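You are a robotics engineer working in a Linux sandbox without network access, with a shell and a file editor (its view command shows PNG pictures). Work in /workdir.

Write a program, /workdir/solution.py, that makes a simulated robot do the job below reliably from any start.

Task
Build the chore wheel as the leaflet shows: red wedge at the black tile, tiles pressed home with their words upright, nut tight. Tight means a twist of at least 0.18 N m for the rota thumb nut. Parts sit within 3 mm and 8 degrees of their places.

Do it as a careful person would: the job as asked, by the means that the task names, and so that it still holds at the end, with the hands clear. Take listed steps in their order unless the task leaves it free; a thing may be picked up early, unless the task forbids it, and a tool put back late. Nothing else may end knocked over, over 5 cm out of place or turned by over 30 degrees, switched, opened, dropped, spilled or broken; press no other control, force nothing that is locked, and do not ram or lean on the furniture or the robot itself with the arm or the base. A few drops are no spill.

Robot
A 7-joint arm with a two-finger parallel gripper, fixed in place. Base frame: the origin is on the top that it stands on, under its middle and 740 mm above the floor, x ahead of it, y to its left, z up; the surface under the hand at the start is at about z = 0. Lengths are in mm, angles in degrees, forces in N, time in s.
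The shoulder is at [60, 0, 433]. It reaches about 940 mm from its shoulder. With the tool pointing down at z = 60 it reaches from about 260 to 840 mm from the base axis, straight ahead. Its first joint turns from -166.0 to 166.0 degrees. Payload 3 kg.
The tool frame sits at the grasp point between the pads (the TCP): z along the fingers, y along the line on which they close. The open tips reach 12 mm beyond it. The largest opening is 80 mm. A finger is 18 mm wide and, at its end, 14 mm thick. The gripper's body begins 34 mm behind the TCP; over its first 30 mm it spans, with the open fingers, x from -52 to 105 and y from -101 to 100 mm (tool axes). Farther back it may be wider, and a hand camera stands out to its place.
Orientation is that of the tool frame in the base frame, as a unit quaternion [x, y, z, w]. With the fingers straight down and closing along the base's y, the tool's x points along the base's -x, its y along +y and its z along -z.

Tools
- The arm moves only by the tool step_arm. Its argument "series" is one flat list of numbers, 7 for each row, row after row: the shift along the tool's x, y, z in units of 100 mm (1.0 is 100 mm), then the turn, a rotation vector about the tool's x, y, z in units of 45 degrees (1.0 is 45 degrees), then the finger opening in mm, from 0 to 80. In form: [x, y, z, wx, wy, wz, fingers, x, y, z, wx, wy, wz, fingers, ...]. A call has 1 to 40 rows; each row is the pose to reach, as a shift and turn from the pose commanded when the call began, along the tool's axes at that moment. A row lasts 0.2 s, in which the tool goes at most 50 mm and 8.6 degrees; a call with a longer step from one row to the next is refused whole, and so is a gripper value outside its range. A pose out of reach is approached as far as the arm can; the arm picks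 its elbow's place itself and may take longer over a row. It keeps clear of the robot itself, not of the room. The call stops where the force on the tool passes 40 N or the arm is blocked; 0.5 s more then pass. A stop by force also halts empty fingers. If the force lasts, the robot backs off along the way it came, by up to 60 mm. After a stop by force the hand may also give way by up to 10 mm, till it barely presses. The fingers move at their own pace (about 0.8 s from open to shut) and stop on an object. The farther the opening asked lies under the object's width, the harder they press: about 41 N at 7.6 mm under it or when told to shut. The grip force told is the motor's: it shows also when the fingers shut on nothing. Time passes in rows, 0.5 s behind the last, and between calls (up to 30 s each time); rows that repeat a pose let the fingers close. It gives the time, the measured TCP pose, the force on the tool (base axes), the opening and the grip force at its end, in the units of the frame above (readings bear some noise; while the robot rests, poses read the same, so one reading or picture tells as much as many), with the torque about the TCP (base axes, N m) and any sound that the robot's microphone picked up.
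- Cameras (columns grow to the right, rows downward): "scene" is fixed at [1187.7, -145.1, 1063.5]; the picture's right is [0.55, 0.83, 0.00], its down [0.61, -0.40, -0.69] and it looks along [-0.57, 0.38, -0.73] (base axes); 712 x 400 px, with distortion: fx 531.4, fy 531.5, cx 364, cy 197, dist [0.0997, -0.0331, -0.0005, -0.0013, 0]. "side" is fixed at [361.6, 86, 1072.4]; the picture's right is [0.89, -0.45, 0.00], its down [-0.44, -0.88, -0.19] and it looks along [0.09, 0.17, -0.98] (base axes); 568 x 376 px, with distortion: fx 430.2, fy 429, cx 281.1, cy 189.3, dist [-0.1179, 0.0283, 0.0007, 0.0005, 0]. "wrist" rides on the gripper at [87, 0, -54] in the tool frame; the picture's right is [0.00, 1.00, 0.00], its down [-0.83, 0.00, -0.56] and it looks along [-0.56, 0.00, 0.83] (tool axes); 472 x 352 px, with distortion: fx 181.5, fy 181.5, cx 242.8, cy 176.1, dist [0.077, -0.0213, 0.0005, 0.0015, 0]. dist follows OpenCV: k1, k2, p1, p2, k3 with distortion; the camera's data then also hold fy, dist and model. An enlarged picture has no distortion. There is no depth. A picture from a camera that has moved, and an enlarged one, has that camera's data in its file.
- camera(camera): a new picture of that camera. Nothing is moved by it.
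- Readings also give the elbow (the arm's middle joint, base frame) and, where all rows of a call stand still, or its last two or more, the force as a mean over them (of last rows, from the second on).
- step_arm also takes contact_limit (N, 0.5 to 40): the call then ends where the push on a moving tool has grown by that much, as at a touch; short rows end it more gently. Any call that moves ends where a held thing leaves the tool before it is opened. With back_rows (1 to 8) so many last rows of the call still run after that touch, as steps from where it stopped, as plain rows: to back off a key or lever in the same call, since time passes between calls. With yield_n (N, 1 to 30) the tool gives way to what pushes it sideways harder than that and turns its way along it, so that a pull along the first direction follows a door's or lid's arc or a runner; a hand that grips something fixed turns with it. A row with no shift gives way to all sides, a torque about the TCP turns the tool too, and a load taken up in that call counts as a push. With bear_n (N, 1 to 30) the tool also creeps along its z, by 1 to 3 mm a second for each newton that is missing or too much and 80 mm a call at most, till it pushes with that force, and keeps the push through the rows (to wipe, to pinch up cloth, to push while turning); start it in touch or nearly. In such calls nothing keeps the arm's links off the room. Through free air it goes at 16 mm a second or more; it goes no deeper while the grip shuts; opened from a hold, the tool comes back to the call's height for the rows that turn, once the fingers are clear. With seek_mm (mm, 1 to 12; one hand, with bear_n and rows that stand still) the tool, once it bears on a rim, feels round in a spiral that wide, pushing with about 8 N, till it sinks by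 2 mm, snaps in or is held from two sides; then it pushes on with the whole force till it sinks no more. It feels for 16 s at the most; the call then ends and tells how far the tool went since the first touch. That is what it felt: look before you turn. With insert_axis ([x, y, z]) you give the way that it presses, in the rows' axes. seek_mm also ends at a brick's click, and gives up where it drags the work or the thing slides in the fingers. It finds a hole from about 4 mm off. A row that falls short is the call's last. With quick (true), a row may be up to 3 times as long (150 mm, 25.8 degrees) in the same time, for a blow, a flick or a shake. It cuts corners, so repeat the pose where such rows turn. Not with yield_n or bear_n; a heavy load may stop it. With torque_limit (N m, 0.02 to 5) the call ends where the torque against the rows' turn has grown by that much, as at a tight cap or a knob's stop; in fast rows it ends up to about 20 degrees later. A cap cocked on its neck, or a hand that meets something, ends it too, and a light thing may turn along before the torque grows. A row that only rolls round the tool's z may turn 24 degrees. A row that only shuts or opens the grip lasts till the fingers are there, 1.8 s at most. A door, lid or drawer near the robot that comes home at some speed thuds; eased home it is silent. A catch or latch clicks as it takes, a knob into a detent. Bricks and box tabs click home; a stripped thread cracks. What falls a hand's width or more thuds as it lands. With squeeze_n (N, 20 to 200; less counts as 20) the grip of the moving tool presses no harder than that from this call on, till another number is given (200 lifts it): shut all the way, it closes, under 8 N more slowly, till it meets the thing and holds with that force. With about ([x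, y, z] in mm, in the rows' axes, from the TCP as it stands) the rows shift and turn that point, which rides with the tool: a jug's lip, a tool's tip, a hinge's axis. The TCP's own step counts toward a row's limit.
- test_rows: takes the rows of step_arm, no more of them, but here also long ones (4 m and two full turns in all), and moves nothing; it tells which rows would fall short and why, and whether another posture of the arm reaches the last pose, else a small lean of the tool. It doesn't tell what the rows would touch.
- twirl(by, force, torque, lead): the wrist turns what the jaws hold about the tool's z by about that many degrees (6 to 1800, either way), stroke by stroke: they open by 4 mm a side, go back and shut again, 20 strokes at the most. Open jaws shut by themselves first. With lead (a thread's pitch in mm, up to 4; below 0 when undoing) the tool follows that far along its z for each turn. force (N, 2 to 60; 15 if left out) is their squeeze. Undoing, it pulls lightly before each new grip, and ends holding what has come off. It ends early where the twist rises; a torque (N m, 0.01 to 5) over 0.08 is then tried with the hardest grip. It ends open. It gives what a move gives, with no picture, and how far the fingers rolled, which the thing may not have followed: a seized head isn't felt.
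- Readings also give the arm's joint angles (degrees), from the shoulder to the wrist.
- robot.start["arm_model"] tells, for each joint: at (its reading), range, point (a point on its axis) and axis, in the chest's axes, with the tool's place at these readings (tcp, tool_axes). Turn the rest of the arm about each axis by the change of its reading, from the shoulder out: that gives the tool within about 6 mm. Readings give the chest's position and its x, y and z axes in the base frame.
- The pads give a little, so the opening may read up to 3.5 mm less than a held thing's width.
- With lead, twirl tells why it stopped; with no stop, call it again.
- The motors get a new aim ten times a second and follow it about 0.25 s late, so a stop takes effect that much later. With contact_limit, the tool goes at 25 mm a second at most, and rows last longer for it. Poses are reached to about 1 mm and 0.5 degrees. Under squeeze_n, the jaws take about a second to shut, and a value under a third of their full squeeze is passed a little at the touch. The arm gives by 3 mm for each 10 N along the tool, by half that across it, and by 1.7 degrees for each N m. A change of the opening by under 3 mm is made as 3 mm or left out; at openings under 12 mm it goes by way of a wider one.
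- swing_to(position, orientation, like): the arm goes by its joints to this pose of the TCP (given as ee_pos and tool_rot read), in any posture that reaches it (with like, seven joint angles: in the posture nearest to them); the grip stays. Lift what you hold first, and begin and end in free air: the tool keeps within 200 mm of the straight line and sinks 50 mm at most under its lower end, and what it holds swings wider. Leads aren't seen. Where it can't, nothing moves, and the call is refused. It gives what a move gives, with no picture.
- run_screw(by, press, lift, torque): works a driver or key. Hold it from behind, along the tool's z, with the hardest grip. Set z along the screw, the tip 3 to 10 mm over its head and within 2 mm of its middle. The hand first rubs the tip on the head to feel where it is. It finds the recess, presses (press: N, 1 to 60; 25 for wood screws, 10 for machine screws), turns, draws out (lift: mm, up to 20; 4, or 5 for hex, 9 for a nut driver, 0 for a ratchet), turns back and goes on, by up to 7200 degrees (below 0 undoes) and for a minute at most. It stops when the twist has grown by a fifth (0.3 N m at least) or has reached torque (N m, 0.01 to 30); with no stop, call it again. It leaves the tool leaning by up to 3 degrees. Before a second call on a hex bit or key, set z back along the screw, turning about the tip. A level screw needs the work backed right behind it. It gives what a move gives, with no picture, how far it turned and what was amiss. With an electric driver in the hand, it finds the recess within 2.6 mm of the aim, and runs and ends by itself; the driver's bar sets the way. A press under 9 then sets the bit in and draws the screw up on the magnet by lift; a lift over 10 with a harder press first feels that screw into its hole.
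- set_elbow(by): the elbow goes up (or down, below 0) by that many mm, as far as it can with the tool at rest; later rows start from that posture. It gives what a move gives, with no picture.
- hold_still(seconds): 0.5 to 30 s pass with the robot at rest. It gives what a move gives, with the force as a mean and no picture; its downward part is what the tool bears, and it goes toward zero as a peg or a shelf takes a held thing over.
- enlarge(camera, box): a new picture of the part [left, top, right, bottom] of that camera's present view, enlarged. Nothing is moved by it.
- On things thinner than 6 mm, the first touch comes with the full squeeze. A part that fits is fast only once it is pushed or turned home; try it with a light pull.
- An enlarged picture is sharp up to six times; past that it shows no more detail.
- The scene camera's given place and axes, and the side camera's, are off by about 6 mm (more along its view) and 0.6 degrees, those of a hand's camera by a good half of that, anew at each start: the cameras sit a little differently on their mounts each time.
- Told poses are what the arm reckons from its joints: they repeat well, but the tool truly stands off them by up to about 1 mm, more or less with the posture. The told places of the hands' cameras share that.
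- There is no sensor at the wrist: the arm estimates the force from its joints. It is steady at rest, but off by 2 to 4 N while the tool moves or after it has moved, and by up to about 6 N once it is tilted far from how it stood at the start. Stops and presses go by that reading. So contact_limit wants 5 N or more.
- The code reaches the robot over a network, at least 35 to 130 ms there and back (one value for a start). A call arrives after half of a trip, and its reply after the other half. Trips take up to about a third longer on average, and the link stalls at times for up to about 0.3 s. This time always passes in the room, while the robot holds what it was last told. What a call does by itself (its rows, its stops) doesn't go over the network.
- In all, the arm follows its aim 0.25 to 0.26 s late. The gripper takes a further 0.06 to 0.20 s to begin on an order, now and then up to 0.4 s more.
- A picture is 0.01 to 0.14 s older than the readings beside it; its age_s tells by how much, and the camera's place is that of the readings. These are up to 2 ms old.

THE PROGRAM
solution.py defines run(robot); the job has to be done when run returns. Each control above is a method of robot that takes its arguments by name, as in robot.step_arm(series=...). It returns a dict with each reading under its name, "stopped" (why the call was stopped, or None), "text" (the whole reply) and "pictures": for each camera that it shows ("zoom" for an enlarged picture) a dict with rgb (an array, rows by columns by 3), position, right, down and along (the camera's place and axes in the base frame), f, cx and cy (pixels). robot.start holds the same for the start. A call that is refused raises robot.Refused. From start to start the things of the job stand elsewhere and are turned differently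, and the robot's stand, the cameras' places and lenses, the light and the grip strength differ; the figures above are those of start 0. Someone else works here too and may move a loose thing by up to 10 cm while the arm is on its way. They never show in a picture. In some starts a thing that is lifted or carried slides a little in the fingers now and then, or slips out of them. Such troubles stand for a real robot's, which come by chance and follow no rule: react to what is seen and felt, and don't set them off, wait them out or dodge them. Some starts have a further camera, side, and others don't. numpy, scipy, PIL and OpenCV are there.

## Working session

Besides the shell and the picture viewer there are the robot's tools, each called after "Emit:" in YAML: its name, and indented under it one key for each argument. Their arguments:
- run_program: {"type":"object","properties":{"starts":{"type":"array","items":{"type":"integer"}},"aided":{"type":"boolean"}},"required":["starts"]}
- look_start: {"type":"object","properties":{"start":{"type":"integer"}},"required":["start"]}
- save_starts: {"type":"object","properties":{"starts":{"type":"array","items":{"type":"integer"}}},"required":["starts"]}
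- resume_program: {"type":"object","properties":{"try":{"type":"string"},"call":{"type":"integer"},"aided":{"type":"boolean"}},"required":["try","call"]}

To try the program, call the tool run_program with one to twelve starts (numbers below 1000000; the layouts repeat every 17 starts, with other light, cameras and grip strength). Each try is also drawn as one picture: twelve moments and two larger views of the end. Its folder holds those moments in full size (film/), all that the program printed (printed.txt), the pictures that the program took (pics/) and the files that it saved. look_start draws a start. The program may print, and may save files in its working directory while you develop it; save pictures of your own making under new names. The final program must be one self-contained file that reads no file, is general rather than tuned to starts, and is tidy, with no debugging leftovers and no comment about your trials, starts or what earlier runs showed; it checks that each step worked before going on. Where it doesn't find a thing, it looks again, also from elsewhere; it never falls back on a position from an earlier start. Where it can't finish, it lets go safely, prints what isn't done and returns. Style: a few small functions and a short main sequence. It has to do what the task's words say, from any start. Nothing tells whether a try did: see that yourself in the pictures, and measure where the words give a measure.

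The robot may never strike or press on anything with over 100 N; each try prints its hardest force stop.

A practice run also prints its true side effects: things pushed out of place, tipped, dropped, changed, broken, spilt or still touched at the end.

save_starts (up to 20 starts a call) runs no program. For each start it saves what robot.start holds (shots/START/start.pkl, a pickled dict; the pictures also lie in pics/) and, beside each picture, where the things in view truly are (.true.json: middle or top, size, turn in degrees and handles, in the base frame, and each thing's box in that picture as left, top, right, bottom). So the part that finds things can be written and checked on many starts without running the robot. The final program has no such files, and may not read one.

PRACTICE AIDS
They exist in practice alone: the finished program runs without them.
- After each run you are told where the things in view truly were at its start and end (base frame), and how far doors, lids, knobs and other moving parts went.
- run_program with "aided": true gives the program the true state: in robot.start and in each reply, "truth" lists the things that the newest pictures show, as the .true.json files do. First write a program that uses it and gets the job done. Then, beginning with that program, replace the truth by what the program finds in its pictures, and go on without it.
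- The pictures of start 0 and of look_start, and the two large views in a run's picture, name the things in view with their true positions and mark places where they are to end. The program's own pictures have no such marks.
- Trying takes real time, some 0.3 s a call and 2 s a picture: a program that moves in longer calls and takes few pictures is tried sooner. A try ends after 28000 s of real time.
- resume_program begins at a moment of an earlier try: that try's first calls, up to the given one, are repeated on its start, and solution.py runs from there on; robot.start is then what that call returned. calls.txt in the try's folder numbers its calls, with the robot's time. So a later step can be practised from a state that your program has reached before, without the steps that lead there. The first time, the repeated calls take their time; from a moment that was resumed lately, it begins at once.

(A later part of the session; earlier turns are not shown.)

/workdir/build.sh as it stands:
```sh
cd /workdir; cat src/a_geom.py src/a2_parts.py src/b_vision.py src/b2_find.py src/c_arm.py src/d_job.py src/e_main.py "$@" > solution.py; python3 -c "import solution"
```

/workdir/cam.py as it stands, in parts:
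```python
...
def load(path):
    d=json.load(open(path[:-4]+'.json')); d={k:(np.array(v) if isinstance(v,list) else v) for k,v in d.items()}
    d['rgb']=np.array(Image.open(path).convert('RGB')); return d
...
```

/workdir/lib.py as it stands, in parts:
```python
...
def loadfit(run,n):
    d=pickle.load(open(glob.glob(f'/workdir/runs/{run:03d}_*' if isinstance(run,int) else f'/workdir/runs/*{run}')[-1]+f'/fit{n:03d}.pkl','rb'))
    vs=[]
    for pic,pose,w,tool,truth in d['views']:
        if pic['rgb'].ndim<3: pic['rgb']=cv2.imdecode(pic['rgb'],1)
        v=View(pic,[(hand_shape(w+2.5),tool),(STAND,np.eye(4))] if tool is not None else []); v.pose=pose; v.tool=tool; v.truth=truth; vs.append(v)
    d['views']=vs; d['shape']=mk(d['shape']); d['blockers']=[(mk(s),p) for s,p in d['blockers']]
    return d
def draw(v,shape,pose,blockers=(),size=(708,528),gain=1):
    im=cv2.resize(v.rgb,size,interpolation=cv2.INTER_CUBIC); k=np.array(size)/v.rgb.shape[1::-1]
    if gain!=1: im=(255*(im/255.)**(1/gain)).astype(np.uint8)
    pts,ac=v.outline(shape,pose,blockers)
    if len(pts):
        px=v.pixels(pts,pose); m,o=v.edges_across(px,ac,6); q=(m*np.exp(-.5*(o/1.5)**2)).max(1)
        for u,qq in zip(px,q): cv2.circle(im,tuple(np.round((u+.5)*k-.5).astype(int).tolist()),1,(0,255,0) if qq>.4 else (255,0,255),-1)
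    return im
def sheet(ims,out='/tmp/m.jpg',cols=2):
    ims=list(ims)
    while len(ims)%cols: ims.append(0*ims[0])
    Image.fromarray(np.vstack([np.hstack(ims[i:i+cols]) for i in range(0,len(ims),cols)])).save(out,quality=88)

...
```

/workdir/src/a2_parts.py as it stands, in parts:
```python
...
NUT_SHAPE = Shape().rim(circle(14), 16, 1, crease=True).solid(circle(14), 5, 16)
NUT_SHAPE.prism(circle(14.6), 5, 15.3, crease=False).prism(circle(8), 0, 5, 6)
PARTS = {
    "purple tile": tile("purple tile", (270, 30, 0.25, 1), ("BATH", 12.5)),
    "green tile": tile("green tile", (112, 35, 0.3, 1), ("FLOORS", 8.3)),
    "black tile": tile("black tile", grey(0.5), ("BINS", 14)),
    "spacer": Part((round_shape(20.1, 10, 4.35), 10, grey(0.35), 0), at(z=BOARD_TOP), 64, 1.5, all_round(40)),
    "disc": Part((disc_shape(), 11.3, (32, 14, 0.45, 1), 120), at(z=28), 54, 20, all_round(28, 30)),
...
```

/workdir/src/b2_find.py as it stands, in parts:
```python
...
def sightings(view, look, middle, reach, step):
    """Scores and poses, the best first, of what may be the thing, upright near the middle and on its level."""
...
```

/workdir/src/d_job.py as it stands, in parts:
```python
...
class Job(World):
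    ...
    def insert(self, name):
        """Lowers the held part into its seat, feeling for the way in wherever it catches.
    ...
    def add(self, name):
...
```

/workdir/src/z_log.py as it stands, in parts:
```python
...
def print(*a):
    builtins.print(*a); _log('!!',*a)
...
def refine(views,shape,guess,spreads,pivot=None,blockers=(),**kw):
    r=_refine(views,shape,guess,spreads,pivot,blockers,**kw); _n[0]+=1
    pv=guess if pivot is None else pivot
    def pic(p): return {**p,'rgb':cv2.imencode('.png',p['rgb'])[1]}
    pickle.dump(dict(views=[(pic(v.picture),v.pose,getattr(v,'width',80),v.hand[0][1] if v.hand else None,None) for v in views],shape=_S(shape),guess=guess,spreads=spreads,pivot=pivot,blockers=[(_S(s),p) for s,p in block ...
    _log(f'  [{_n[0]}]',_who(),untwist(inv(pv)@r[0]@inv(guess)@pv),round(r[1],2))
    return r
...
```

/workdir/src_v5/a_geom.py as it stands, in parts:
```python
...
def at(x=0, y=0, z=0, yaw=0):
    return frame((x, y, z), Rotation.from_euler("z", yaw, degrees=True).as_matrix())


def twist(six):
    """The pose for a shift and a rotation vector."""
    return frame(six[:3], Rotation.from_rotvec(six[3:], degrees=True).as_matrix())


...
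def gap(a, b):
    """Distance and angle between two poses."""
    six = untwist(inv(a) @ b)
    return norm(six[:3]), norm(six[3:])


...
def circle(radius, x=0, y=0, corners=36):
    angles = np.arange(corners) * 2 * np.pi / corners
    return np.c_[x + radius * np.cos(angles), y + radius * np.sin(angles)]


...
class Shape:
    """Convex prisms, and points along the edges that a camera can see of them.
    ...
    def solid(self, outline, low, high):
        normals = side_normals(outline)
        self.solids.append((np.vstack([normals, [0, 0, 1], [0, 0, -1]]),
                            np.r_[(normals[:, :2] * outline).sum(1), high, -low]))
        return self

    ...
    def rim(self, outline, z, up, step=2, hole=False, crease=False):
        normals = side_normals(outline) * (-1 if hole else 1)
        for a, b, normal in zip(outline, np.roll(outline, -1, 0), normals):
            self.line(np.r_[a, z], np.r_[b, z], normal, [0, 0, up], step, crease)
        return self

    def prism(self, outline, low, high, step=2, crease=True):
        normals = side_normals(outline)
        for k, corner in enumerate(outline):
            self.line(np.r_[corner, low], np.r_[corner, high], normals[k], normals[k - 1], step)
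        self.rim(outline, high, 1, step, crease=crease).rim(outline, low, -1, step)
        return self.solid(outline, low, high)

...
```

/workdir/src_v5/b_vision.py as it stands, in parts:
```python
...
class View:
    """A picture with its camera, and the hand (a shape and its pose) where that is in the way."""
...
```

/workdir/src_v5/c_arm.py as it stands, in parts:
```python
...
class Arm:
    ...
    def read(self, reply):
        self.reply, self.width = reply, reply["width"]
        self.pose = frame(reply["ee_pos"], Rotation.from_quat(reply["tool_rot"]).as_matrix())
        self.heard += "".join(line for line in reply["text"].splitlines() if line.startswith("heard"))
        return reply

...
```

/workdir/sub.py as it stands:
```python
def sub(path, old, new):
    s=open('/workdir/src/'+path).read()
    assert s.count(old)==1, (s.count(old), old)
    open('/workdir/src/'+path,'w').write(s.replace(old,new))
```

```bash
cd /workdir && sed -n 331,640p src/d_job.py; cat src/e_main.py src/z_log.py src/z_exp.py src/z_e1.py lib.py v.py chk.py ex.sh sl.sh
```

```text
        self.held = None
        arm.follow([raised(arm.aim, 4)], settle=0)
        arm.go([raised(arm.aim, rise - 4)], within=12)
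        arm.grip(80)

    def put_down(self, name, place):
        """Sets the held part down there by touch, and lets it come to rest between the fingers."""
        goal = place @ inv(self.held)
        self.arm.travel(raised(goal, 15))
        self.arm.feel(raised(goal, -8), 1.5)
        self.held, self.arm.opening = None, self.arm.width + 5
        self.arm.follow([self.arm.aim], settle=15)
        self.let_go(60 if STAND.distance(raised(goal, 60)[None, :3, 3]) > 110 else 8)
        self.note(name, place)

    # ------------------------------------------------------------ putting in place

    def choose_place(self, name, places):
        """The best of the places to bring the held part to."""
        def cost(place):
            goal = place @ inv(self.held)
            away = abs(wrap(yaw_of(goal) - yaw_of(self.leaflet) - 90)) if tilt_of(goal) > 10 else 180
            return strain(goal) + max(0, 6 - self.clearance(goal, self.arm.width + 8, name)) / 2 + max(0, 80 - away) / 40

        for place in sorted(places, key=cost):
            goal = place @ inv(self.held)
            hover = raised(goal, CARRY_HEIGHT - place[2, 3])
            if self.arm.reaches(route(self.arm.aim, hover, hover[2, 3]) + straight(hover, goal)):
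                return place
        raise Trouble("there is no way to its place")

    def bring(self, name):
        """Carries the held part to just above where it begins to fit."""
        arm, part = self.arm, PARTS[name]
        turns = [at(yaw=turn) for turn in range(0, 360, part.period or 15)]
        turn = inv(self.seat(name)) @ self.choose_place(name, [self.seat(name) @ turn for turn in turns])
        out = 5 if "wedge" in name else 0

        def tool(height, out=0):
            return self.seat(name) @ at(0, out, height) @ turn @ inv(self.held)

        high = tool(CARRY_HEIGHT - part.seat[2, 3], out)
        arm.travel(high, high[2, 3])
        self.see_board(name, [arm.look()])
        if part.period == 360:
            arm.go(straight(arm.aim, tool(part.entry + 28, out), step=15))
        self.see_held(name)
        play, _ = self.see_seat(name)
        low, lowest = (np.eye(4) if name == "nut" else play) @ [tool(part.entry + 6, out), tool(part.entry + 3)]
        self.last_seen[name] = apply(self.seat(name), np.r_[part.handle, 0])
        arm.go(straight(arm.aim, low, step=10) + straight(low, lowest, step=2), within=0.45)

    def insert(self, name):
        """Lowers the held part into its seat, feeling for the way in wherever it catches.

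        The cap grips the hub and would shake the wheel, so it is only pushed straight, firmer each time."""
        arm, rest = self.arm, PARTS[name].rest
        for attempt in range(4):
            firmer = attempt if name == "cap" else 0
            if attempt and not firmer:
                arm.follow([arm.aim], settle=1, bear_n=8, seek_mm=3, insert_axis=(-arm.pose[2, :3]).tolist())
            arm.feel(raised(arm.pose, rest - 1 - 1.2 * firmer - self.height(name)), 1.4, 8 + 3 * firmer)
            self.see_held(name)
            if self.height(name) < rest + 2:
                return
        raise Trouble("it does not go in")

    def sway_home(self, name):
        """Pushes the cap the last bit; swaying takes its hole past the stud's shoulder under little force."""
        arm, middle = self.arm, self.arm.pose
        for stroke in range(9):
            if self.height(name) > 0.6:
                sway, sink = 3 * at(yaw=67 * stroke)[:2, 0], middle[2, 3] - arm.pose[2, 3] + 2 + 0.3 * stroke
                arm.follow([at(*sway * np.sin(k * np.pi / 6), -sink) @ middle for k in range(1, 13)], settle=1)

    def press(self):
        """Pushes down till the tile snaps home; tells whether it has."""
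        arm = self.arm
        for limit in (22, 34):
            if "snap" not in arm.heard:
                arm.follow(straight(arm.aim, raised(arm.aim, -16), step=1.2), contact_limit=limit)
        return "snap" in arm.heard

    def press_with_tips(self, name):
        arm = self.arm
        arm.grip(0)
        arm.go([tool_at(apply(self.seat(name), np.array([0, 0, PARTS[name].face + 20])), yaw_of(arm.aim))])
        self.press()
        self.let_go()

    def fit_in(self, name):
        self.bring(name)
        self.insert(name)
        if name == "nut":
            return self.run_down()
        if name == "cap":
            self.sway_home(name)
        self.felt_home = "tile" not in name or self.press()
        self.let_go()

    def rests(self):
        """The free corners of the board, each turned every way."""
        rests = [self.board @ at(x, y, BOARD_TOP, yaw) for x, y in RESTS for yaw in range(0, 360, 15)]
        return [rest for rest in rests if all(gap(rest, pose)[0] > 65 for pose in self.loose.values())]

    def set_aside(self, name, places):
        self.taken_from = self.choose_place(name, places)
        self.put_down(name, self.taken_from)

    def roll_over(self, form):
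        """Lays a tipped part on the board, takes it with the hand leaning far, and rolls it onto its next side."""
        part = PARTS[form]
        grasp, width = at(0, 3) @ grasp_on(part, 90, 55), part.grips[0][1]
        self.pick(form)
        self.set_aside(form, [rest for rest in self.rests() if self.clearance(rest @ grasp, width + 10, form) > 1
                              and self.arm.reaches(route(self.arm.aim, rest @ grasp))])
        self.pick(form, [(grasp, width)])
        _, depth, height = part.corners().max(0)
        roll = at(0, 4, depth + 3) @ twist([0, 0, 0, 75, 0, 0]) @ at(z=-height / 2)
        self.set_aside(form, [rest @ roll for rest in self.rests()])
        return self.loose.pop(form) @ inv(roll)

    def stand_up(self, name):
        """Finds the part, and rolls it on the same way round till it stands upright."""
        rolled = np.eye(4)
        for _ in range(5):
            form = self.find(name)
            if form == name:
                return
            self.loose[form] = self.loose[form] @ at(yaw=180 * (self.loose[form][:3, 1] @ rolled[:3, 1] < 0))
            rolled = self.roll_over(form)
        raise Trouble("it does not stand up")

    def take_off(self, name):
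        """Lifts the part off the stud again."""
        if name in self.built:
            self.survey(self.board[:3, 3], wanted=self.missing()[0])
            self.built.remove(name)
        if self.held is None and self.sits(name, 4):
            if name == "nut":
                self.run_up()
            else:
                self.loose[name] = self.seat(name)
                self.pick(name)
        if self.held is not None:
            self.set_aside(name, self.rests())

    # ------------------------------------------------------------ the wheel and its nut

    def straighten_wheel(self, within):
        """Turns the wheel by the red wedge's knob till that wedge is at the black tile."""
        arm, red = self.arm, PARTS["red wedge"]
        for _ in range(3):
            if abs(self.spin) < within:
                return
            seat = self.seat("red wedge")
            grasp = min((raised(grasp_on(red, yaw), 2) for yaw in (90, 270)), key=lambda grasp: strain(seat @ grasp))
            arm.opening = 26
            arm.travel(raised(seat @ grasp, 50))
            self.see_seat("red wedge")
            arm.feel(self.seat("red wedge") @ grasp, 3)
            arm.grip(0)
            spins = np.linspace(self.spin, 0, int(abs(self.spin) / 2) + 2)
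            arm.follow([self.board @ at(yaw=spin) @ red.seat @ grasp for spin in spins], contact_limit=12)
            self.spin = yaw_of(inv(self.board) @ arm.pose @ inv(grasp))
            self.let_go()
            self.see_seat("red wedge")
        if abs(self.spin) > 7:
            raise Trouble("the wheel does not turn into place")

    def run_down(self):
        """Turns the nut down the stud till it is snug."""
        arm, self.held = self.arm, None
        for _ in range(4):
            self.felt_home = arm.twirl(1080, SNUG)
            if self.felt_home or arm.width < 35:
                break
        arm.unwind()

    def run_up(self):
        """Turns the nut up and off the stud."""
        arm = self.arm
        self.reach_for_nut()
        for _ in range(4):
            arm.twirl(-1080, 1)
            if arm.width < 35:
                self.held, self.picked, arm.opening = inv(grasp_on(PARTS["nut"], 0)), "nut", 0
                arm.unwind()
                return self.see_held("nut")
        raise Trouble("it does not come off")

    def reach_for_nut(self, height=0):
        """Lowers the open jaws round the nut on the stud."""
        arm, grasp = self.arm, raised(grasp_on(PARTS["nut"], polar(self.board)[1] - yaw_of(self.board)), height)
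        arm.opening = 44
        arm.travel(raised(self.seat("nut") @ grasp, 50))
        self.see_seat("nut")
        arm.go(straight(arm.aim, raised(self.seat("nut") @ grasp, 20), step=15))
        arm.feel(self.seat("nut") @ grasp)

    def tighten(self, name):
        """Turns the snug nut till its twist is tight, and a little on with a grip too light to strip it."""
        arm = self.arm
        self.reach_for_nut()
        tight = any(arm.twirl(120, TIGHT) for _ in range(5))
        arm.grip(0, squeeze_n=32)
        arm.follow([arm.aim @ at(yaw=turn) for turn in range(2, 13, 2)])
        arm.grip(44)
        arm.unwind()
        if not (tight and self.sits(name) and abs(self.spin) < 8) or "crack" in arm.heard:
            raise Trouble("it is not tight with the wheel in place")

    # ------------------------------------------------------------ the steps, and trying again

    def is_home(self, name):
        """Whether a part let go at its seat sits there; a tile gets the press, the nut the turns that it lacks."""
        seat = apply(self.seat(name), np.r_[PARTS[name].handle, 0])
        if self.held is not None or norm((self.last_seen.get(name, np.inf) - seat)[:2]) > 40:
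            return False
        if self.felt_home and self.sits(name):
            return True
        if name == "cap":
            self.recognise(name, raised(self.seat(name), PARTS[name].entry - 6), 2)
            return name not in self.loose and self.sits(name, 1.5)
        if name == "nut" and self.sits(name, 10):
            self.reach_for_nut(5)
            self.run_down()
        elif "tile" in name and self.sits(name, 2.5):
            self.press_with_tips(name)
        elif self.felt_home or name == "nut" or "tile" in name:
            return False
        return self.sits(name)

    def add(self, name):
        if self.is_home(name):
            return self.built.append(name)
        if self.held is None:
            if name in ("cap", "nut") and not self.wedges_sit():
                return
            if name == "nut":
                self.straighten_wheel(3)
            self.stand_up(name)
            self.pick(name)
        if name in HELD_UPRIGHT and tilt_of(self.held) > 8:
            self.set_aside(name, self.rests())
            self.pick(name)
        self.fit_in(name)
        if not self.is_home(name):
            raise Trouble("it does not sit in its place")
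        self.built.append(name)

    def back_out(self, name):
        """Comes clear of the work, and notes whether the part is still in the fingers."""
        arm = self.arm
        arm.follow([arm.aim], settle=2)
        if self.held is not None:
            pose = arm.pose @ self.held
            self.last_seen[name] = apply(pose, np.r_[PARTS[name].handle, 0])
            if arm.width < 5:
                self.held = None
            elif gap(pose, self.board)[0] < 160 and pose[2, 3] < CARRY_HEIGHT:
                arm.feel(raised(arm.pose, CARRY_HEIGHT - pose[2, 3]), 5, 15)
        if self.held is None and arm.opening == 0:
            arm.grip(arm.width + 10)

    def recover(self, name):
        self.back_out(name)
        self.failures += 1
        if self.held is not None and (self.failures > 1 or name == "disc" or name != self.picked):
            self.put_down(self.picked, self.taken_from)
            del self.loose[self.picked]
        self.arm.unwind()
        self.find_board(name)

    def keep_trying(self, step, *name):
        for attempt in range(TRIES):
            try:
                if attempt and name:
                    self.recover(*name)
                return step(*name)
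            except (Trouble, self.arm.robot.Refused) as trouble:
                print(*name or ["setting up"], "-", trouble)
        raise Trouble("gave up")

    def build(self):
        """Adds the parts in their order; nut and cap come off again for a wedge that has left its pocket."""
        for _ in range(len(ORDER) + 12):
            for cover in ("nut", "cap"):
                if cover in self.built and "wedge" in self.missing()[0]:
                    self.keep_trying(self.take_off, cover)
            self.keep_trying(self.add, self.missing()[0])
            if not self.missing():
                self.keep_trying(self.tighten, "nut")
                if self.wedges_sit():
                    return
        raise Trouble("the wedges do not stay in place")

    def stand_clear(self):
        """Sets down what is still held and takes the hand up out of the way."""
        self.back_out(self.picked)
        if self.held is not None:
            self.put_down(self.picked, self.taken_from)
        self.arm.unwind()


def run(robot):
    job = Job(Arm(robot))
    try:
        job.keep_trying(job.set_up)
        job.build()
        print("The chore wheel is built and its nut is tight.")
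    except (Trouble, robot.Refused) as trouble:
        print(f"Not done ({trouble}):", ", ".join(job.missing()) or "tightening the nut")
    try:
        job.stand_clear()
    except (Trouble, robot.Refused) as trouble:
        print("The hand could not be taken clear:", trouble)


np.set_printoptions(precision=2,suppress=True,linewidth=200)
import pickle, sys, builtins
def _log(*a,file=None):
    builtins.print(*a,file=file or open('log.txt','a'))
def print(*a):
    builtins.print(*a); _log('!!',*a)
_n=[0]; _job=[None]; _now=[None]
def _who(k=2):
    f=sys._getframe(k); out=[]
    while f and len(out)<3 and f.f_code.co_name not in ('run','keep_trying','add','build'):
        if not f.f_code.co_name.startswith(('_','<')): out.append(f.f_code.co_name)
        f=f.f_back
    return '<'.join(out)
def _S(s): return (s.solids,s.edges)
_refine=refine
def refine(views,shape,guess,spreads,pivot=None,blockers=(),**kw):
    r=_refine(views,shape,guess,spreads,pivot,blockers,**kw); _n[0]+=1
    pv=guess if pivot is None else pivot
    def pic(p): return {**p,'rgb':cv2.imencode('.png',p['rgb'])[1]}
    pickle.dump(dict(views=[(pic(v.picture),v.pose,getattr(v,'width',80),v.hand[0][1] if v.hand else None,None) for v in views],shape=_S(shape),guess=guess,spreads=spreads,pivot=pivot,blockers=[(_S(s),p) for s,p in blockers],kw=kw,result=r),open(f'fit{_n[0]:03d}.pkl','wb'))
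    _log(f'  [{_n[0]}]',_who(),untwist(inv(pv)@r[0]@inv(guess)@pv),round(r[1],2))
    return r
_look=Arm.look
def _look2(self,*a,**k):
    v=_look(self,*a,**k); v.width=self.width; return v
Arm.look=_look2
_read=Arm.read
def _read2(self,reply):
    _read(self,reply); job=_job[0]; who=_who()
    if job:
        extra=[l for l in reply['text'].split('\n') if l.split(':')[0] not in ('clock','ee_pos','tool_rot','force','wrist_torque','width','grasp_force','joint angles','elbow','chest position','chest axes','mean force') and not l.startswith('joints allow')]
        rel=''
        if job.held is not None and _now[0] and ',' not in _now[0]:
            part=PARTS[_now[0]]; H=at(*part.handle); rel=untwist(inv(job.seat(_now[0])@H)@self.pose@job.held@H)
        if extra or not who.startswith('follow<go') or (len(rel) and norm(rel[:2])<2 and rel[2]<part.entry+5):
            _log('   ',who.replace('follow<',''),rel if len(rel) else self.pose[:3,3],'F',reply['force'],'w',reply['width'],'j',[round(reply['joint angles'][k]) for k in (2,4,5,6)],'t',reply['clock'],' | '.join(extra)[:300].replace('the force on the tool changed by as much as was asked; the commanded pose now lies on the row\'s line, as far along as the tool got','touch'))
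    return reply
Arm.read=_read2
def _wrap(cls,name,after):
    f=getattr(cls,name)
    def _g(self,*a,**k):
        if isinstance(self,World): _job[0]=self
        r=f(self,*a,**k); after(self,r,*a); return r
    setattr(cls,name,_g)
def _cg(self,r,name,*a):
    _now[0]=name; g,w=r; _log('GRASP',name,'yaw',round(yaw_of(g)),'lean',round(tilt_of(g)),w,polar(self.loose[name]@g),'t',self.arm.reply['clock'])
_wrap(Job,'choose_grasp',_cg)
_wrap(World,'examine',lambda s,r,name,g,d: _log('SEEN' if r[0] else 'NOT SEEN',name,r[1][:3,3].round(1),round(yaw_of(r[1])),round(tilt_of(r[1])),'sure %.2f like %.2f'%(r[0],likeness_at(r[2],PARTS[name],r[1]))))
_wrap(World,'find_board',lambda s,r,*a: _log('BOARD',s.board[:3,3],yaw_of(s.board),'spin',s.spin))
_wrap(World,'calibrate',lambda s,r: _log('CALIB',s.board[:3,3],yaw_of(s.board),s.arm.camera[:3,3]))
_wrap(World,'sits',lambda s,r,name,*a: (_log('SEATED' if r else 'NOT SEATED',name,'spin',round(s.spin,1),'t',s.arm.reply['clock']),_log('STATE',repr((s.board.tolist(),float(s.spin),s.arm.camera.tolist(),s.leaflet.tolist(),{k:v.tolist() for k,v in s.loose.items()})),file=open('state.txt','a'))))
_wrap(World,'wedges_sit',lambda s,r: _log('WEDGES',r,s.missing()))
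_wrap(Job,'tighten',lambda s,r,n: _log('TIGHT',s.board[:3,3],round(yaw_of(s.board),1),'spin',round(s.spin,1)))
_wrap(Arm,'overlook',lambda s,r,spot,*a: _log('OVERLOOK',spot,r is not None,'t',s.reply['clock']))


def _state(job, line):
    b, s, c, l, loose = eval(line)
    job.board, job.spin, job.arm.camera, job.leaflet = np.array(b), s, np.array(c), np.array(l)
    job.loose = {k: np.array(v) for k, v in loose.items()}
    job.last_seen = {k: apply(v, np.r_[PARTS[k].handle, 0]) for k, v in job.loose.items()}
class _R:
    def __init__(s,r): s.r=r
    def __getattr__(s,k): return getattr(s.r,k)
def _resume(robot, line, built):
    robot=_R(robot)
    r=robot.hold_still(seconds=0.5); print(r["clock"],r["width"],r["grasp_force"]); r['pictures']=robot.camera(camera='wrist')['pictures']; robot.start=r
    job=Job(Arm(robot)); _job[0]=job; _state(job,line); job.built=list(PARTS)[:built]; job.arm.opening=job.arm.width
    return robot, job, job.arm

import builtins
LINE="([[0.9982622158238207, 0.05892825296230612, -9.726934709519619e-05, 381.21451640021115], [-0.05892833272181101, 0.9982610661275373, -0.0015150764140173573, 271.03270891297944], [7.81939595034181e-06, 0.0015181754586486337, 0.9999988475404027, 0.20088634515298198], [0.0, 0.0, 0.0, 1.0]], 0.4241437524774932, [[0.002084106630808734, -0.8252544600496431, -0.5646580404702685, 83.56544998016493], [1.0000016286216893, 0.001543522553497235, 0.001456122280459198, 0.11015635116562439], [-0.00034164037104209645, -0.5646636297433175, 0.8252548506533957, -48.98802633454908], [0.0, 0.0, 0.0, 1.0]], [[0.9979744402732407, 0.06361616588031811, 0.0, 381.0823352665825], [-0.06361616588031811, 0.9979744402732407, 0.0, 270.2544639953474], [0.0, 0.0, 1.0, 0.0], [0.0, 0.0, 0.0, 1.0]], {'cap': [[0.9999574160136122, 0.00922670895607561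, 0.0001843941963808178, 38.080524654393635], [-0.009226799519829592, 0.9999573089280835, 0.0004964795325489628, 237.8909528334824], [-0.00017980545224544135, -0.0004981597587539327, 0.9999998597534173, 3.5311777826664303], [0.0, 0.0, 0.0, 1.0]], 'nut': [[0.999986004144282, 0.005289724828684428, 0.00010162080970924596, 106.08897832365338], [-0.005289729641257978, 0.9999860081708137, 4.7147891873193924e-05, 240.72239242194445], [-0.00010136998847397297, -4.7684778607389486e-05, 0.9999999937251437, 2.907143961229657], [0.0, 0.0, 0.0, 1.0]]})"
P=builtins.print
def rel(job): return untwist(inv(job.seat('cap'))@job.arm.pose@job.held)
def show(job,tag):
    r=job.arm.reply; P(tag,rel(job)[:5],'aim',(inv(job.seat('cap'))@job.arm.aim@job.held)[:3,3],r['force'],r['stopped'] and 'stop')
def wedges(job):
    v=job.arm.robot.camera(camera='scene'); return [(t['name'][:3],t['centre'][2],t.get('tilt')) for t in v['truth'] if 'wedge' in t['name'] or 'cap' in t['name'] or 'rota disc' in t['name']]
def start(robot):
    robot,job,arm=_resume(robot,LINE,8); arm.opening=0
    for n in job.built: job.last_seen[n]=apply(job.seat(n),np.r_[PARTS[n].handle,0])
    job.held=inv(grasp_on(PARTS['cap'],135)); job.see_held('cap'); job.see_seat('cap'); job.see_held('cap'); show(job,'hover')
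    return robot,job,arm
def truth(job,key):
    v=job.arm.robot.camera(camera='scene'); return [(t['centre'],t.get('yaw'),t.get('tilt')) for t in v['truth'] if key in t['name']]
def tip(job,n,quarters):
    PARTS[n+', 0'],PARTS[n+', 1']=tipped(n,0),tipped(n,1)
    if n=='nut': PARTS[n+', 0'].face=16
    job.note(n+', 0',job.loose.pop(n)); F=[n+', 0',n+', 1',n+', upside down']
    try:
        for k in range(quarters):
            r=job.roll_over(F[k]); job.note(F[k+1],r); job.recognise(F[k+1],r,4)
    except Trouble as t: P('tip',t)
    job.loose={k:v for k,v in job.loose.items() if ',' not in k}; job.arm.unwind()
def run(robot):
    robot,job,arm=start(robot); del job.loose['cap']; job.picked='cap'
    _wrap(Job,'put_down',lambda s,r,n,p: P('put',n,truth(s,n[:3])))
    job.keep_trying(job.add,'cap'); P(truth(job,'cap'))
    def aside(n): job.stand_up(n); job.pick(n); job.set_aside(n,job.rests())
    job.keep_trying(aside,'nut')
    tip(job,'nut',2)
    job.keep_trying(job.stand_up,'nut'); P(truth(job,'nut'))
import numpy as np, pickle, glob, time, cv2
from PIL import Image
np.set_printoptions(precision=2,suppress=True,linewidth=200)
for f in ['a_geom','a2_parts','b_vision']+[g[4:-3] for g in sorted(glob.glob('src/b2_*.py'))]+['c_arm']: exec(compile(open(f'/workdir/src/{f}.py').read(),f,'exec'))
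def mk(s):
    o=Shape(); o.solids,o.edges=s
    if o.edges.shape[1]<14: o.edges=np.c_[o.edges,0*o.edges[:,0]]
    return o
def loadfit(run,n):
    d=pickle.load(open(glob.glob(f'/workdir/runs/{run:03d}_*' if isinstance(run,int) else f'/workdir/runs/*{run}')[-1]+f'/fit{n:03d}.pkl','rb'))
    vs=[]
    for pic,pose,w,tool,truth in d['views']:
        if pic['rgb'].ndim<3: pic['rgb']=cv2.imdecode(pic['rgb'],1)
        v=View(pic,[(hand_shape(w+2.5),tool),(STAND,np.eye(4))] if tool is not None else []); v.pose=pose; v.tool=tool; v.truth=truth; vs.append(v)
    d['views']=vs; d['shape']=mk(d['shape']); d['blockers']=[(mk(s),p) for s,p in d['blockers']]
    return d
def draw(v,shape,pose,blockers=(),size=(708,528),gain=1):
    im=cv2.resize(v.rgb,size,interpolation=cv2.INTER_CUBIC); k=np.array(size)/v.rgb.shape[1::-1]
    if gain!=1: im=(255*(im/255.)**(1/gain)).astype(np.uint8)
    pts,ac=v.outline(shape,pose,blockers)
    if len(pts):
        px=v.pixels(pts,pose); m,o=v.edges_across(px,ac,6); q=(m*np.exp(-.5*(o/1.5)**2)).max(1)
        for u,qq in zip(px,q): cv2.circle(im,tuple(np.round((u+.5)*k-.5).astype(int).tolist()),1,(0,255,0) if qq>.4 else (255,0,255),-1)
    return im
def sheet(ims,out='/tmp/m.jpg',cols=2):
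    ims=list(ims)
    while len(ims)%cols: ims.append(0*ims[0])
    Image.fromarray(np.vstack([np.hstack(ims[i:i+cols]) for i in range(0,len(ims),cols)])).save(out,quality=88)

from scipy.optimize import minimize
def score_dims(make,x,items):
    sh=make(*x); tot=[]; poses=[]
    for v,p,sp,bl in items:
        q,s=refine([v],sh,p,sp,None,bl,shares=(.3,0,0)); tot.append(s); poses.append(q)
    return np.array(tot),poses
NAMES={'nylon spacer':'spacer','rota disc':'disc','hub cap':'cap','red room wedge':'red wedge','yellow room wedge':'yellow wedge','blue room wedge':'blue wedge','rota thumb nut':'nut','black bins tile':'black tile','green floors tile':'green tile','purple bath tile':'purple tile','rota board':'board'}
def tpose(t):
    return at(*t['centre'][:2],t.get('foot_top_z',[0])[0],t.get('yaw',0))@at(0,-40.2 if 'wedge' in t['name'] else -20 if 'board' in t['name'] else 0)
def surveys():
    out={}
    for f in sorted(glob.glob('/workdir/runs/*/survey.pkl')):
        d=pickle.load(open(f,'rb')); n=int(f.split('start')[1].split('/')[0]); vs=[]
        for pic,pose,tool,truth,x in d['views']:
            v=View(pic,[(hand_shape(82.5),tool),(STAND,np.eye(4))]); v.pose=pose; v.tool=tool; vs.append(v)
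        d['views']=vs; d['true']={NAMES[t['name']]:tpose(t) for t in d['start']['truth'] if t['name'] in NAMES}
        out[n]=d
    return dict(sorted(out.items()))
# v.py run n[:view] ...   draws recorded fits
from lib import *
import sys
run=sys.argv[1]; run=int(run) if run.isdigit() else run; ims=[]
for a in sys.argv[2:]:
    n,*k=a.split(':'); d=loadfit(run,int(n))
    for v in ([d['views'][int(k[0])]] if k else d['views']):
        im=draw(v,d['shape'],d['result'][0],d['blockers'],gain=1.4); cv2.putText(im,a,(5,20),0,.7,(255,255,0),2); ims.append(im)
sheet(ims)
# chk.py rundir... : insert heights and events per part
import re,sys
for d in sys.argv[1:]:
    L=open(f'runs/{d}/log.txt').read().split('\n'); out=[]
    for l in L:
        if l.startswith('GRASP'):
            m=re.match(r'GRASP (.*) yaw (\S+) lean (\S+)',l); out.append(f'| {m.group(1)[:3]}{m.group(1)[-2:]}/{m.group(3)}')
        m=re.match(r'\s+(feel<insert|insert)\S* \[([^\]]*)\]',l)
        if m:
            v=[float(x) for x in m.group(2).split()]
            s=('S' if m.group(1)=='insert' else '')+f'{v[2]:.1f}'
            if not(out and s[0]!='S' and re.match(r'-?\d',out[-1]) and abs(float(out[-1])-v[2])<0.5): out.append(s)
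        m=re.search(r'fingers rolled: (\d+)',l)
        if m: out.append('tw'+m.group(1)+('R' if 'rose' in l else ''))
        if l.startswith('!!'): out.append('<<'+l[3:40]+'>>')
        if l.startswith('NOT SEATED'): out.append('['+l[:16]+']')
        if l.startswith('NOT SEEN'): out.append('?')
        if l.startswith('TIGHT'): out.append('spin '+l.split()[-1])
    print(d,' '.join(out))
# ex.sh dir pattern [n]: examine scores
grep -E "SEEN $2|!!" -B2 runs/$1/log.txt | grep -E "SEEN $2|!!|examine" | sed -E 's/^ +\[([0-9]+)\] examine\S* .*\] ([0-9.]+)$/[\1]\2/' | tr '\n' ' ' | sed -E 's/(like [0-9.]+) /\1\n/g; s/ +/ /g' | cut -c1-150 | head -${3:-40}
grep -E "SEEN|GRASP|SEATED|OVERLOOK|WEDGES|!!|TIGHT|grip<pick|feel<put|left the" runs/$1/log.txt | sed 's/array//; s/np.float[0-9]*//g; s/stopped in row//' | cut -c1-${3:-130} | head -${2:-50}
```

```bash
cd /workdir && ls runs | tail -8 && sh ex.sh 054_start70 nut 40; python3 v.py 54 29 30
```

```text
048_start88
048_start89
049_start88
050_start88
051_start70
052_start70
053_start70
054_start70
!! 432.4 41.5 31.0 [18]0.69 SEEN nut [105.9 242.3 4.3] 0 0 sure 0.69 like 1.00
[20]0.74 SEEN nut, 0 [482.7 318.5 19.2] -79 0 sure 0.74 like 1.00
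[22]0.67 SEEN nut, 0 [484.8 319. 20. ] -79 0 sure 0.67 like 1.00
[24]0.79 SEEN nut, 1 [285.3 333.1 19.5] -80 0 sure 0.79 like 1.00
[25]0.72 SEEN nut, 1 [285.6 332.3 18.7] -79 0 sure 0.72 like 1.00
[27]0.72 SEEN nut, 1 [487.1 320.7 18.8] -139 0 sure 0.72 like 1.00
[29]0.56 SEEN nut, upside down [487. 318.4 19.7] -108 0 sure 0.66 like 1.00
[30]0.69 SEEN nut [488.2 319.3 18.3] 0 0 sure 0.69 like 1.00
[31]0.51 [32]0.52 NOT SEEN nut [412.3 363.9 38. ] 2 0 sure 0.00 like 1.00
[33]0.47 [34]0.54 NOT SEEN nut [378.7 366.3 37.6] 1 0 sure 0.00 like 1.00
[35]0.42 [36]0.46 NOT SEEN nut, upside down [419.8 394.6 18. ] 110 0 sure 0.00 like 1.00
[37]0.42 [38]0.52 NOT SEEN nut, upside down [408.3 364.4 37.6] 92 0 sure 0.00 like 1.00
[39]0.43 [40]0.44 NOT SEEN nut, upside down [373.7 367.5 37.7] 83 0 sure 0.00 like 1.00
[41]0.48 [42]0.44 NOT SEEN nut, on its side [403.4 394.5 18. ] 87 0 sure 0.00 like 1.00
[43]0.48 [44]0.48 NOT SEEN nut, on its side [385.9 395.5 17.9] 87 0 sure 0.00 like 1.00
[45]0.34 [46]0.39 NOT SEEN nut, on its side [468.1 207.2 38.4] 88 0 sure 0.00 like 1.00
[47]0.48 [48]0.56 NOT SEEN nut, on its side [401.8 364.1 37.7] 89 0 sure 0.00 like 1.00
[49]0.37 [50]0.48 NOT SEEN nut, on its side [400.2 392. 37.8] 87 0 sure 0.00 like 1.00
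[51]0.35 [52]0.53 NOT SEEN nut, on its side [381.4 395.7 20.6] 87 12 sure 0.00 like 1.00
```

View /tmp/m.jpg

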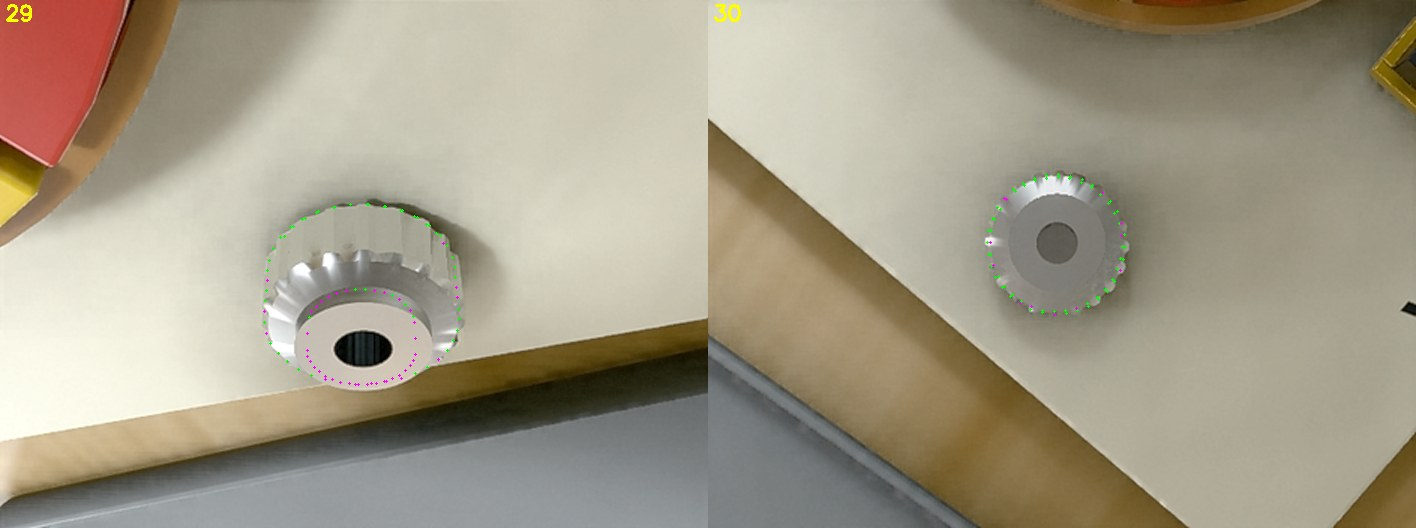

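```bash
cd /workdir && cat > /tmp/n1.py <<'E'
import sys; sys.path.insert(0,'/workdir')
from lib import *
def nut(rb,rh,hb):
    s=Shape().rim(circle(14),16,1,crease=True).solid(circle(14),5,16)
    s.prism(circle(14.6),5,15.3,crease=False)
    s.solid(circle(rb),0,5).rim(circle(rb),0,-1,crease=True).rim(circle(rh,corners=24),0,-1,hole=True,crease=True)
    return s
def flip(s): return Shape().add(s,at(z=16)@twist([0,0,0,180,0,0]))
D=[loadfit(54,n) for n in (29,30)]
for rb in (9,9.5,9.75,10,10.5):
    for rh in (3.75,4,4.25):
        out=[]
        for d in D:
            g=d['result'][0]; g=at(*g[:2,3],18.2)
            p,s=refine(d['views'],flip(nut(rb,rh,0)),g,[2.5,2.5,.8,.1,.1,4],g@at(z=11)); out+= [round(s,2),p[:3,3]]
        print(rb,rh,*out)
E
python3 /tmp/n1.py; cat /tmp/ud.py
```

```text
9 3.75 0.61 [486.83 318.44  19.92] 0.5 [487.96 319.74  18.59]
9 4 0.61 [487.08 318.41  19.55] 0.5 [487.95 319.65  18.51]
9 4.25 0.61 [487.39 318.37  19.22] 0.53 [487.87 319.38  18.35]
9.5 3.75 0.69 [486.99 318.4   19.58] 0.56 [487.92 319.7   18.63]
9.5 4 0.71 [487.12 318.39  19.38] 0.58 [487.78 319.63  18.62]
9.5 4.25 0.71 [487.23 318.36  19.27] 0.61 [487.87 319.34  18.81]
9.75 3.75 0.74 [487.11 318.4   19.36] 0.61 [488.11 319.45  19.07]
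9.75 4 0.77 [487.21 318.47  19.24] 0.64 [487.94 319.38  19.03]
9.75 4.25 0.78 [487.31 318.37  19.13] 0.68 [487.92 319.17  19.08]
10 3.75 0.79 [487.29 318.46  19.16] 0.68 [488.05 319.37  18.81]
10 4 0.83 [487.46 318.39  18.97] 0.71 [487.94 319.17  18.97]
10 4.25 0.84 [487.57 318.36  18.86] 0.75 [487.91 319.17  18.81]
10.5 3.75 0.79 [488.04 318.19  18.41] 0.68 [487.97 319.54  18.16]
10.5 4 0.85 [488.21 318.17  18.26] 0.72 [488.01 319.43  17.96]
10.5 4.25 0.87 [488.36 318.14  18.12] 0.75 [487.88 319.31  17.74]
import sys; sys.path.insert(0,'/workdir')
from lib import *
import re
R={'cap':[],'nut':[]}
for f in sorted(glob.glob('runs/04[18]_*/log.txt')):
    L=open(f).read().split('\n')
    for i,l in enumerate(L):
        n=l[5:8]
        if l.startswith(('SEEN cap','SEEN nut')):
            m=re.match(r'\s+\[(\d+)\] recognise<survey',L[i-1])
            if m:
                d=loadfit(f.split('/')[1],int(m.group(1))); g=d['guess']
                a=refine(d['views'],PARTS[n].shape,g,[2.5,2.5,.8,.1,.1,4],g@at(z=PARTS[n].face))[1]
                b=refine(d['views'],PARTS[n+', upside down'].shape,g,[2.5,2.5,.8,.1,.1,4],g@at(z=PARTS[n].face))[1]
                R[n].append(f'{a:.2f}/{b:.2f}')
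for k,v in R.items(): print(k,*v)
```

```bash
cd /workdir && sed -i 's/for rb in (9,9.5,9.75,10,10.5)/for rb in (10.1,10.25,10.4)/; s/for rh in (3.75,4,4.25)/for rh in (4.25,4.4,4.6)/' /tmp/n1.py && python3 /tmp/n1.py
python3 - <<'E'
import sys; sys.path.insert(0,'/workdir')
from sub import sub
sub('a2_parts.py','''NUT_SHAPE.prism(circle(14.6), 5, 15.3, crease=False).prism(circle(8), 0, 5, 6)''',
'''NUT_SHAPE.prism(circle(14.6), 5, 15.3, crease=False).solid(circle(10.25), 0, 5).rim(circle(10.25), 0, -1, crease=True)
NUT_SHAPE.rim(circle(4.35, corners=24), 0, -1, hole=True, crease=True)''')
E
cat > /tmp/ud.py <<'E'
import sys; sys.path.insert(0,'/workdir')
from lib import *
import re
R={'nut':[]}; M=[]
for f in sorted(glob.glob('runs/04[18]_*/log.txt')):
    L=open(f).read().split('\n')
    for i,l in enumerate(L):
        n=l[5:8]
        if l.startswith(('SEEN nut')):
            m=re.match(r'\s+\[(\d+)\] recognise<',L[i-1])
            if m:
                d=loadfit(f.split('/')[1],int(m.group(1))); g=d['guess']
                a=refine(d['views'],PARTS[n].shape,g,[2.5,2.5,.8,.1,.1,4],g@at(z=PARTS[n].face))[1]
                b=refine(d['views'],PARTS[n+', upside down'].shape,g,[2.5,2.5,.8,.1,.1,4],g@at(z=PARTS[n].face))[1]
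                R[n].append(f'{d["result"][1]:.2f}>{a:.2f}/{b:.2f}')
for k,v in R.items(): print(k,*v)
E
python3 /tmp/ud.py
```

```text
10.1 4.25 0.86 [487.76 318.29  18.66] 0.76 [487.92 319.18  18.65]
10.1 4.4 0.85 [487.8  318.27  18.64] 0.77 [487.91 319.17  18.46]
10.1 4.6 0.82 [487.86 318.24  18.58] 0.74 [487.91 319.17  18.28]
10.25 4.25 0.88 [487.94 318.24  18.5 ] 0.77 [487.91 319.19  18.22]
10.25 4.4 0.87 [488.   318.22  18.44] 0.78 [487.89 319.2   18.04]
10.25 4.6 0.84 [488.04 318.19  18.4 ] 0.75 [487.9  319.22  17.81]
10.4 4.25 0.88 [488.16 318.18  18.3 ] 0.76 [487.88 319.3   17.93]
10.4 4.4 0.87 [488.28 318.16  18.19] 0.77 [487.88 319.26  17.67]
10.4 4.6 0.84 [488.31 318.14  18.16] 0.74 [487.88 319.31  17.65]
nut 0.63>0.63/0.34 0.66>0.65/0.36 0.72>0.72/0.39 0.64>0.64/0.36 0.64>0.61/0.29 0.74>0.75/0.35 0.65>0.65/0.42 0.72>0.71/0.36 0.64>0.64/0.41 0.65>0.66/0.36 0.58>0.58/0.33 0.68>0.68/0.39 0.69>0.69/0.39 0.77>0.78/0.33 0.63>0.63/0.37 0.61>0.66/0.37 0.69>0.69/0.29 0.62>0.62/0.38 0.64>0.65/0.38 0.71>0.70/0.37 0.72>0.72/0.44 0.68>0.66/0.42 0.74>0.74/0.37 0.69>0.69/0.39 0.67>0.67/0.41 0.71>0.70/0.37 0.63>0.63/0.35 0.62>0.63/0.30 0.75>0.74/0.36 0.69>0.69/0.44 0.76>0.77/0.37 0.59>0.59/0.37 0.67>0.65/0.39 0.76>0.76/0.38 0.65>0.65/0.40 0.68>0.69/0.36 0.67>0.66/0.37 0.68>0.68/0.37 0.78>0.78/0.41 0.70>0.54/0.31 0.62>0.65/0.39 0.68>0.68/0.41 0.69>0.66/0.39 0.61>0.62/0.33 0.68>0.68/0.40 0.72>0.72/0.42 0.73>0.73/0.43 0.75>0.75/0.42 0.74>0.74/0.43 0.73>0.73/0.46 0.73>0.73/0.39 0.65>0.65/0.38 0.63>0.63/0.33 0.76>0.76/0.43
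```

```bash
cd /workdir && grep -n "OVERLOOK" runs/054_start70/log.txt; ls runs/054_start70/pics | tail -42 | tr '\n' ' '; cat runs/054_start70/pics/$(ls runs/054_start70/pics | grep json | grep -v true | tail -1) | head -c 900; tail -25 runs/054_start70/calls.txt | cut -c1-120
```

```text
96:OVERLOOK [486.99 318.43   0.  ] True t 637.1
428_zoom.json 428_zoom.png 432_zoom.json 432_zoom.png 458_scene.json 458_scene.png 461_zoom.json 461_zoom.png 465_zoom.json 465_zoom.png 477_scene.json 477_scene.png 478_zoom.json 478_zoom.png 483_zoom.json 483_zoom.png 484_zoom.json 484_zoom.png 485_zoom.json 485_zoom.png 486_zoom.json 486_zoom.png 487_zoom.json 487_zoom.png 488_zoom.json 488_zoom.png 489_zoom.json 489_zoom.png 490_zoom.json 490_zoom.png 491_zoom.json 491_zoom.png 492_zoom.json 492_zoom.png 493_zoom.json 493_zoom.png 494_zoom.json 494_zoom.png 495_zoom.json 495_zoom.png 496_scene.json 496_scene.png {"position": [973.8, -91.6, 779.8], "right": [0.5678, 0.8232, 0.0], "down": [0.6066, -0.4184, -0.676], "along": [-0.5565, 0.3838, -0.7369], "f": 442.1, "cx": 364.0, "cy": 197.0, "fy": 442.2, "dist": [0.0997, -0.0331, -0.0005, -0.0013, 0], "model": "radial", "age_s": 0.112}425 623.0 s step_arm
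426 624.2 s step_arm
427 625.0 s step_arm
428 626.6 s step_arm
429 627.9 s step_arm
430 628.0 s camera
431 628.1 s enlarge
432 630.1 s step_arm
433 632.6 s swing_to
434 632.7 s test_rows
435 637.1 s step_arm
436 637.2 s enlarge
437 637.4 s enlarge
438 637.6 s enlarge
439 637.8 s enlarge
440 639.3 s enlarge
441 640.2 s enlarge
442 640.3 s enlarge
443 642.0 s enlarge
444 642.1 s enlarge
445 643.0 s enlarge
446 643.1 s enlarge
447 643.3 s enlarge
448 643.4 s enlarge
449 643.6 s camera
```

```bash
cd /workdir && cat > /tmp/n2.py <<'E'
import sys; sys.path.insert(0,'/workdir')
from lib import *
import re
for key in ('see_held','shows_seated'):
  out=[]
  for f in sorted(glob.glob('runs/048_*/log.txt')):
    L=open(f).read().split('\n'); on=False
    for l in L:
        if l.startswith('GRASP'): on=l.startswith('GRASP nut')
        m=re.match(r'\s+\[(\d+)\] '+key,l)
        if on and m:
            d=loadfit(f.split('/')[1],int(m.group(1)))
            if len(d['shape'].solids)!=3: continue
            p,s=refine(d['views'],PARTS['nut'].shape,d['guess'],d['spreads'],d['pivot'],d['blockers'])
            out.append(f'{d["result"][1]:.2f}>{s:.2f}({gap(p,d["result"][0])[0]:.1f})')
  print(key,*out)
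E
python3 /tmp/n2.py
```

```text
see_held 0.84>0.78(0.4) 0.83>0.80(1.6) 0.72>0.70(0.1) 0.72>0.72(1.0) 0.76>0.74(0.5) 0.77>0.77(1.7) 0.77>0.76(0.3) 0.77>0.76(1.2) 0.79>0.77(0.3) 0.80>0.78(0.3) 0.64>0.64(0.2) 0.67>0.66(0.3) 0.68>0.68(0.3) 0.70>0.70(0.8) 0.59>0.59(0.1) 0.59>0.60(0.6) 0.66>0.65(0.1) 0.67>0.68(0.2) 0.81>0.80(0.2) 0.82>0.79(0.5) 0.68>0.67(0.1) 0.69>0.68(1.7) 0.77>0.75(0.3) 0.76>0.73(0.6) 0.58>0.58(0.9) 0.59>0.60(2.5) 0.55>0.56(0.2) 0.61>0.60(0.2) 0.80>0.78(0.1) 0.81>0.79(0.2) 0.73>0.71(0.1) 0.72>0.71(0.5)
shows_seated 0.74>0.74(0.0) 0.76>0.76(0.0) 0.69>0.69(0.0) 0.69>0.69(0.0) 0.68>0.68(0.0) 0.73>0.73(0.0) 0.69>0.69(0.0) 0.72>0.72(0.0) 0.69>0.69(0.0) 0.71>0.71(0.0) 0.69>0.69(0.0) 0.69>0.69(0.0) 0.69>0.69(0.0) 0.65>0.65(0.0) 0.68>0.68(0.0) 0.69>0.69(0.0) 0.68>0.68(0.0) 0.70>0.70(0.0) 0.70>0.70(0.0) 0.69>0.69(0.0) 0.65>0.65(0.0) 0.71>0.71(0.0) 0.68>0.68(0.0)
```

```bash
cd /workdir && cat > /tmp/n3.py <<'E'
import sys; sys.path.insert(0,'/workdir')
from lib import *
import re
ims=[]
for f in sorted(glob.glob('runs/048_*/log.txt')):
    L=open(f).read().split('\n'); on=False
    for l in L:
        if l.startswith('GRASP'): on=l.startswith('GRASP nut')
        m=re.match(r'\s+\[(\d+)\] see_held',l)
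        if on and m:
            d=loadfit(f.split('/')[1],int(m.group(1)))
            p,s=refine(d['views'],PARTS['nut'].shape,d['guess'],d['spreads'],d['pivot'],d['blockers'])
            im=draw(d['views'][0],PARTS['nut'].shape,p,d['blockers'],size=(472,352),gain=1.4); cv2.putText(im,f.split('/')[1][-2:]+' %.2f'%s,(5,20),0,.7,(255,255,0),2); ims.append(im); break
sheet(ims[:6],cols=3)
E
python3 /tmp/n3.py
cat > /tmp/n4.py <<'E'
import sys,json; sys.path.insert(0,'/workdir')
from lib import *
d=loadfit(54,30); v0=d['views'][0]
j=json.load(open('runs/054_start70/pics/483_zoom.json')); j['rgb']=np.array(Image.open('runs/054_start70/pics/483_zoom.png').convert('RGB'))
v=View(j); v.pose=v0.pose
for face in (11,16):
  P=PARTS['nut, upside down']; P.face=face
  for lv in (3,18,38): print(face,lv,[(round(float(s),2),p[:2,3].round()) for s,p in sightings(v,P,np.r_[487,318,lv],230,1.5)])
print([(round(float(s),2),p[:2,3].round()) for s,p in sightings(v,PARTS['nut'],np.r_[487,318,18],230,1.5)])
E
python3 /tmp/n4.py
```

```text
11 3 [(0.7, array([491., 326.])), (0.65, array([405., 369.])), (0.64, array([366., 374.])), (0.58, array([286., 496.]))]
11 18 [(0.71, array([491., 326.])), (0.64, array([371., 372.])), (0.62, array([403., 369.])), (0.55, array([294., 490.]))]
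11 38 [(0.72, array([493., 325.])), (0.62, array([409., 367.])), (0.56, array([378., 369.])), (0.55, array([349., 491.]))]
16 3 [(0.59, array([488., 318.])), (0.57, array([395., 367.])), (0.56, array([362., 369.])), (0.55, array([423., 395.]))]
16 18 [(0.6, array([399., 368.])), (0.57, array([489., 319.])), (0.55, array([368., 367.])), (0.53, array([423., 394.]))]
16 38 [(0.64, array([405., 365.])), (0.59, array([428., 521.])), (0.55, array([489., 320.])), (0.53, array([378., 368.]))]
[(0.73, array([492., 324.])), (0.64, array([409., 368.])), (0.61, array([374., 372.])), (0.58, array([296., 488.]))]
```

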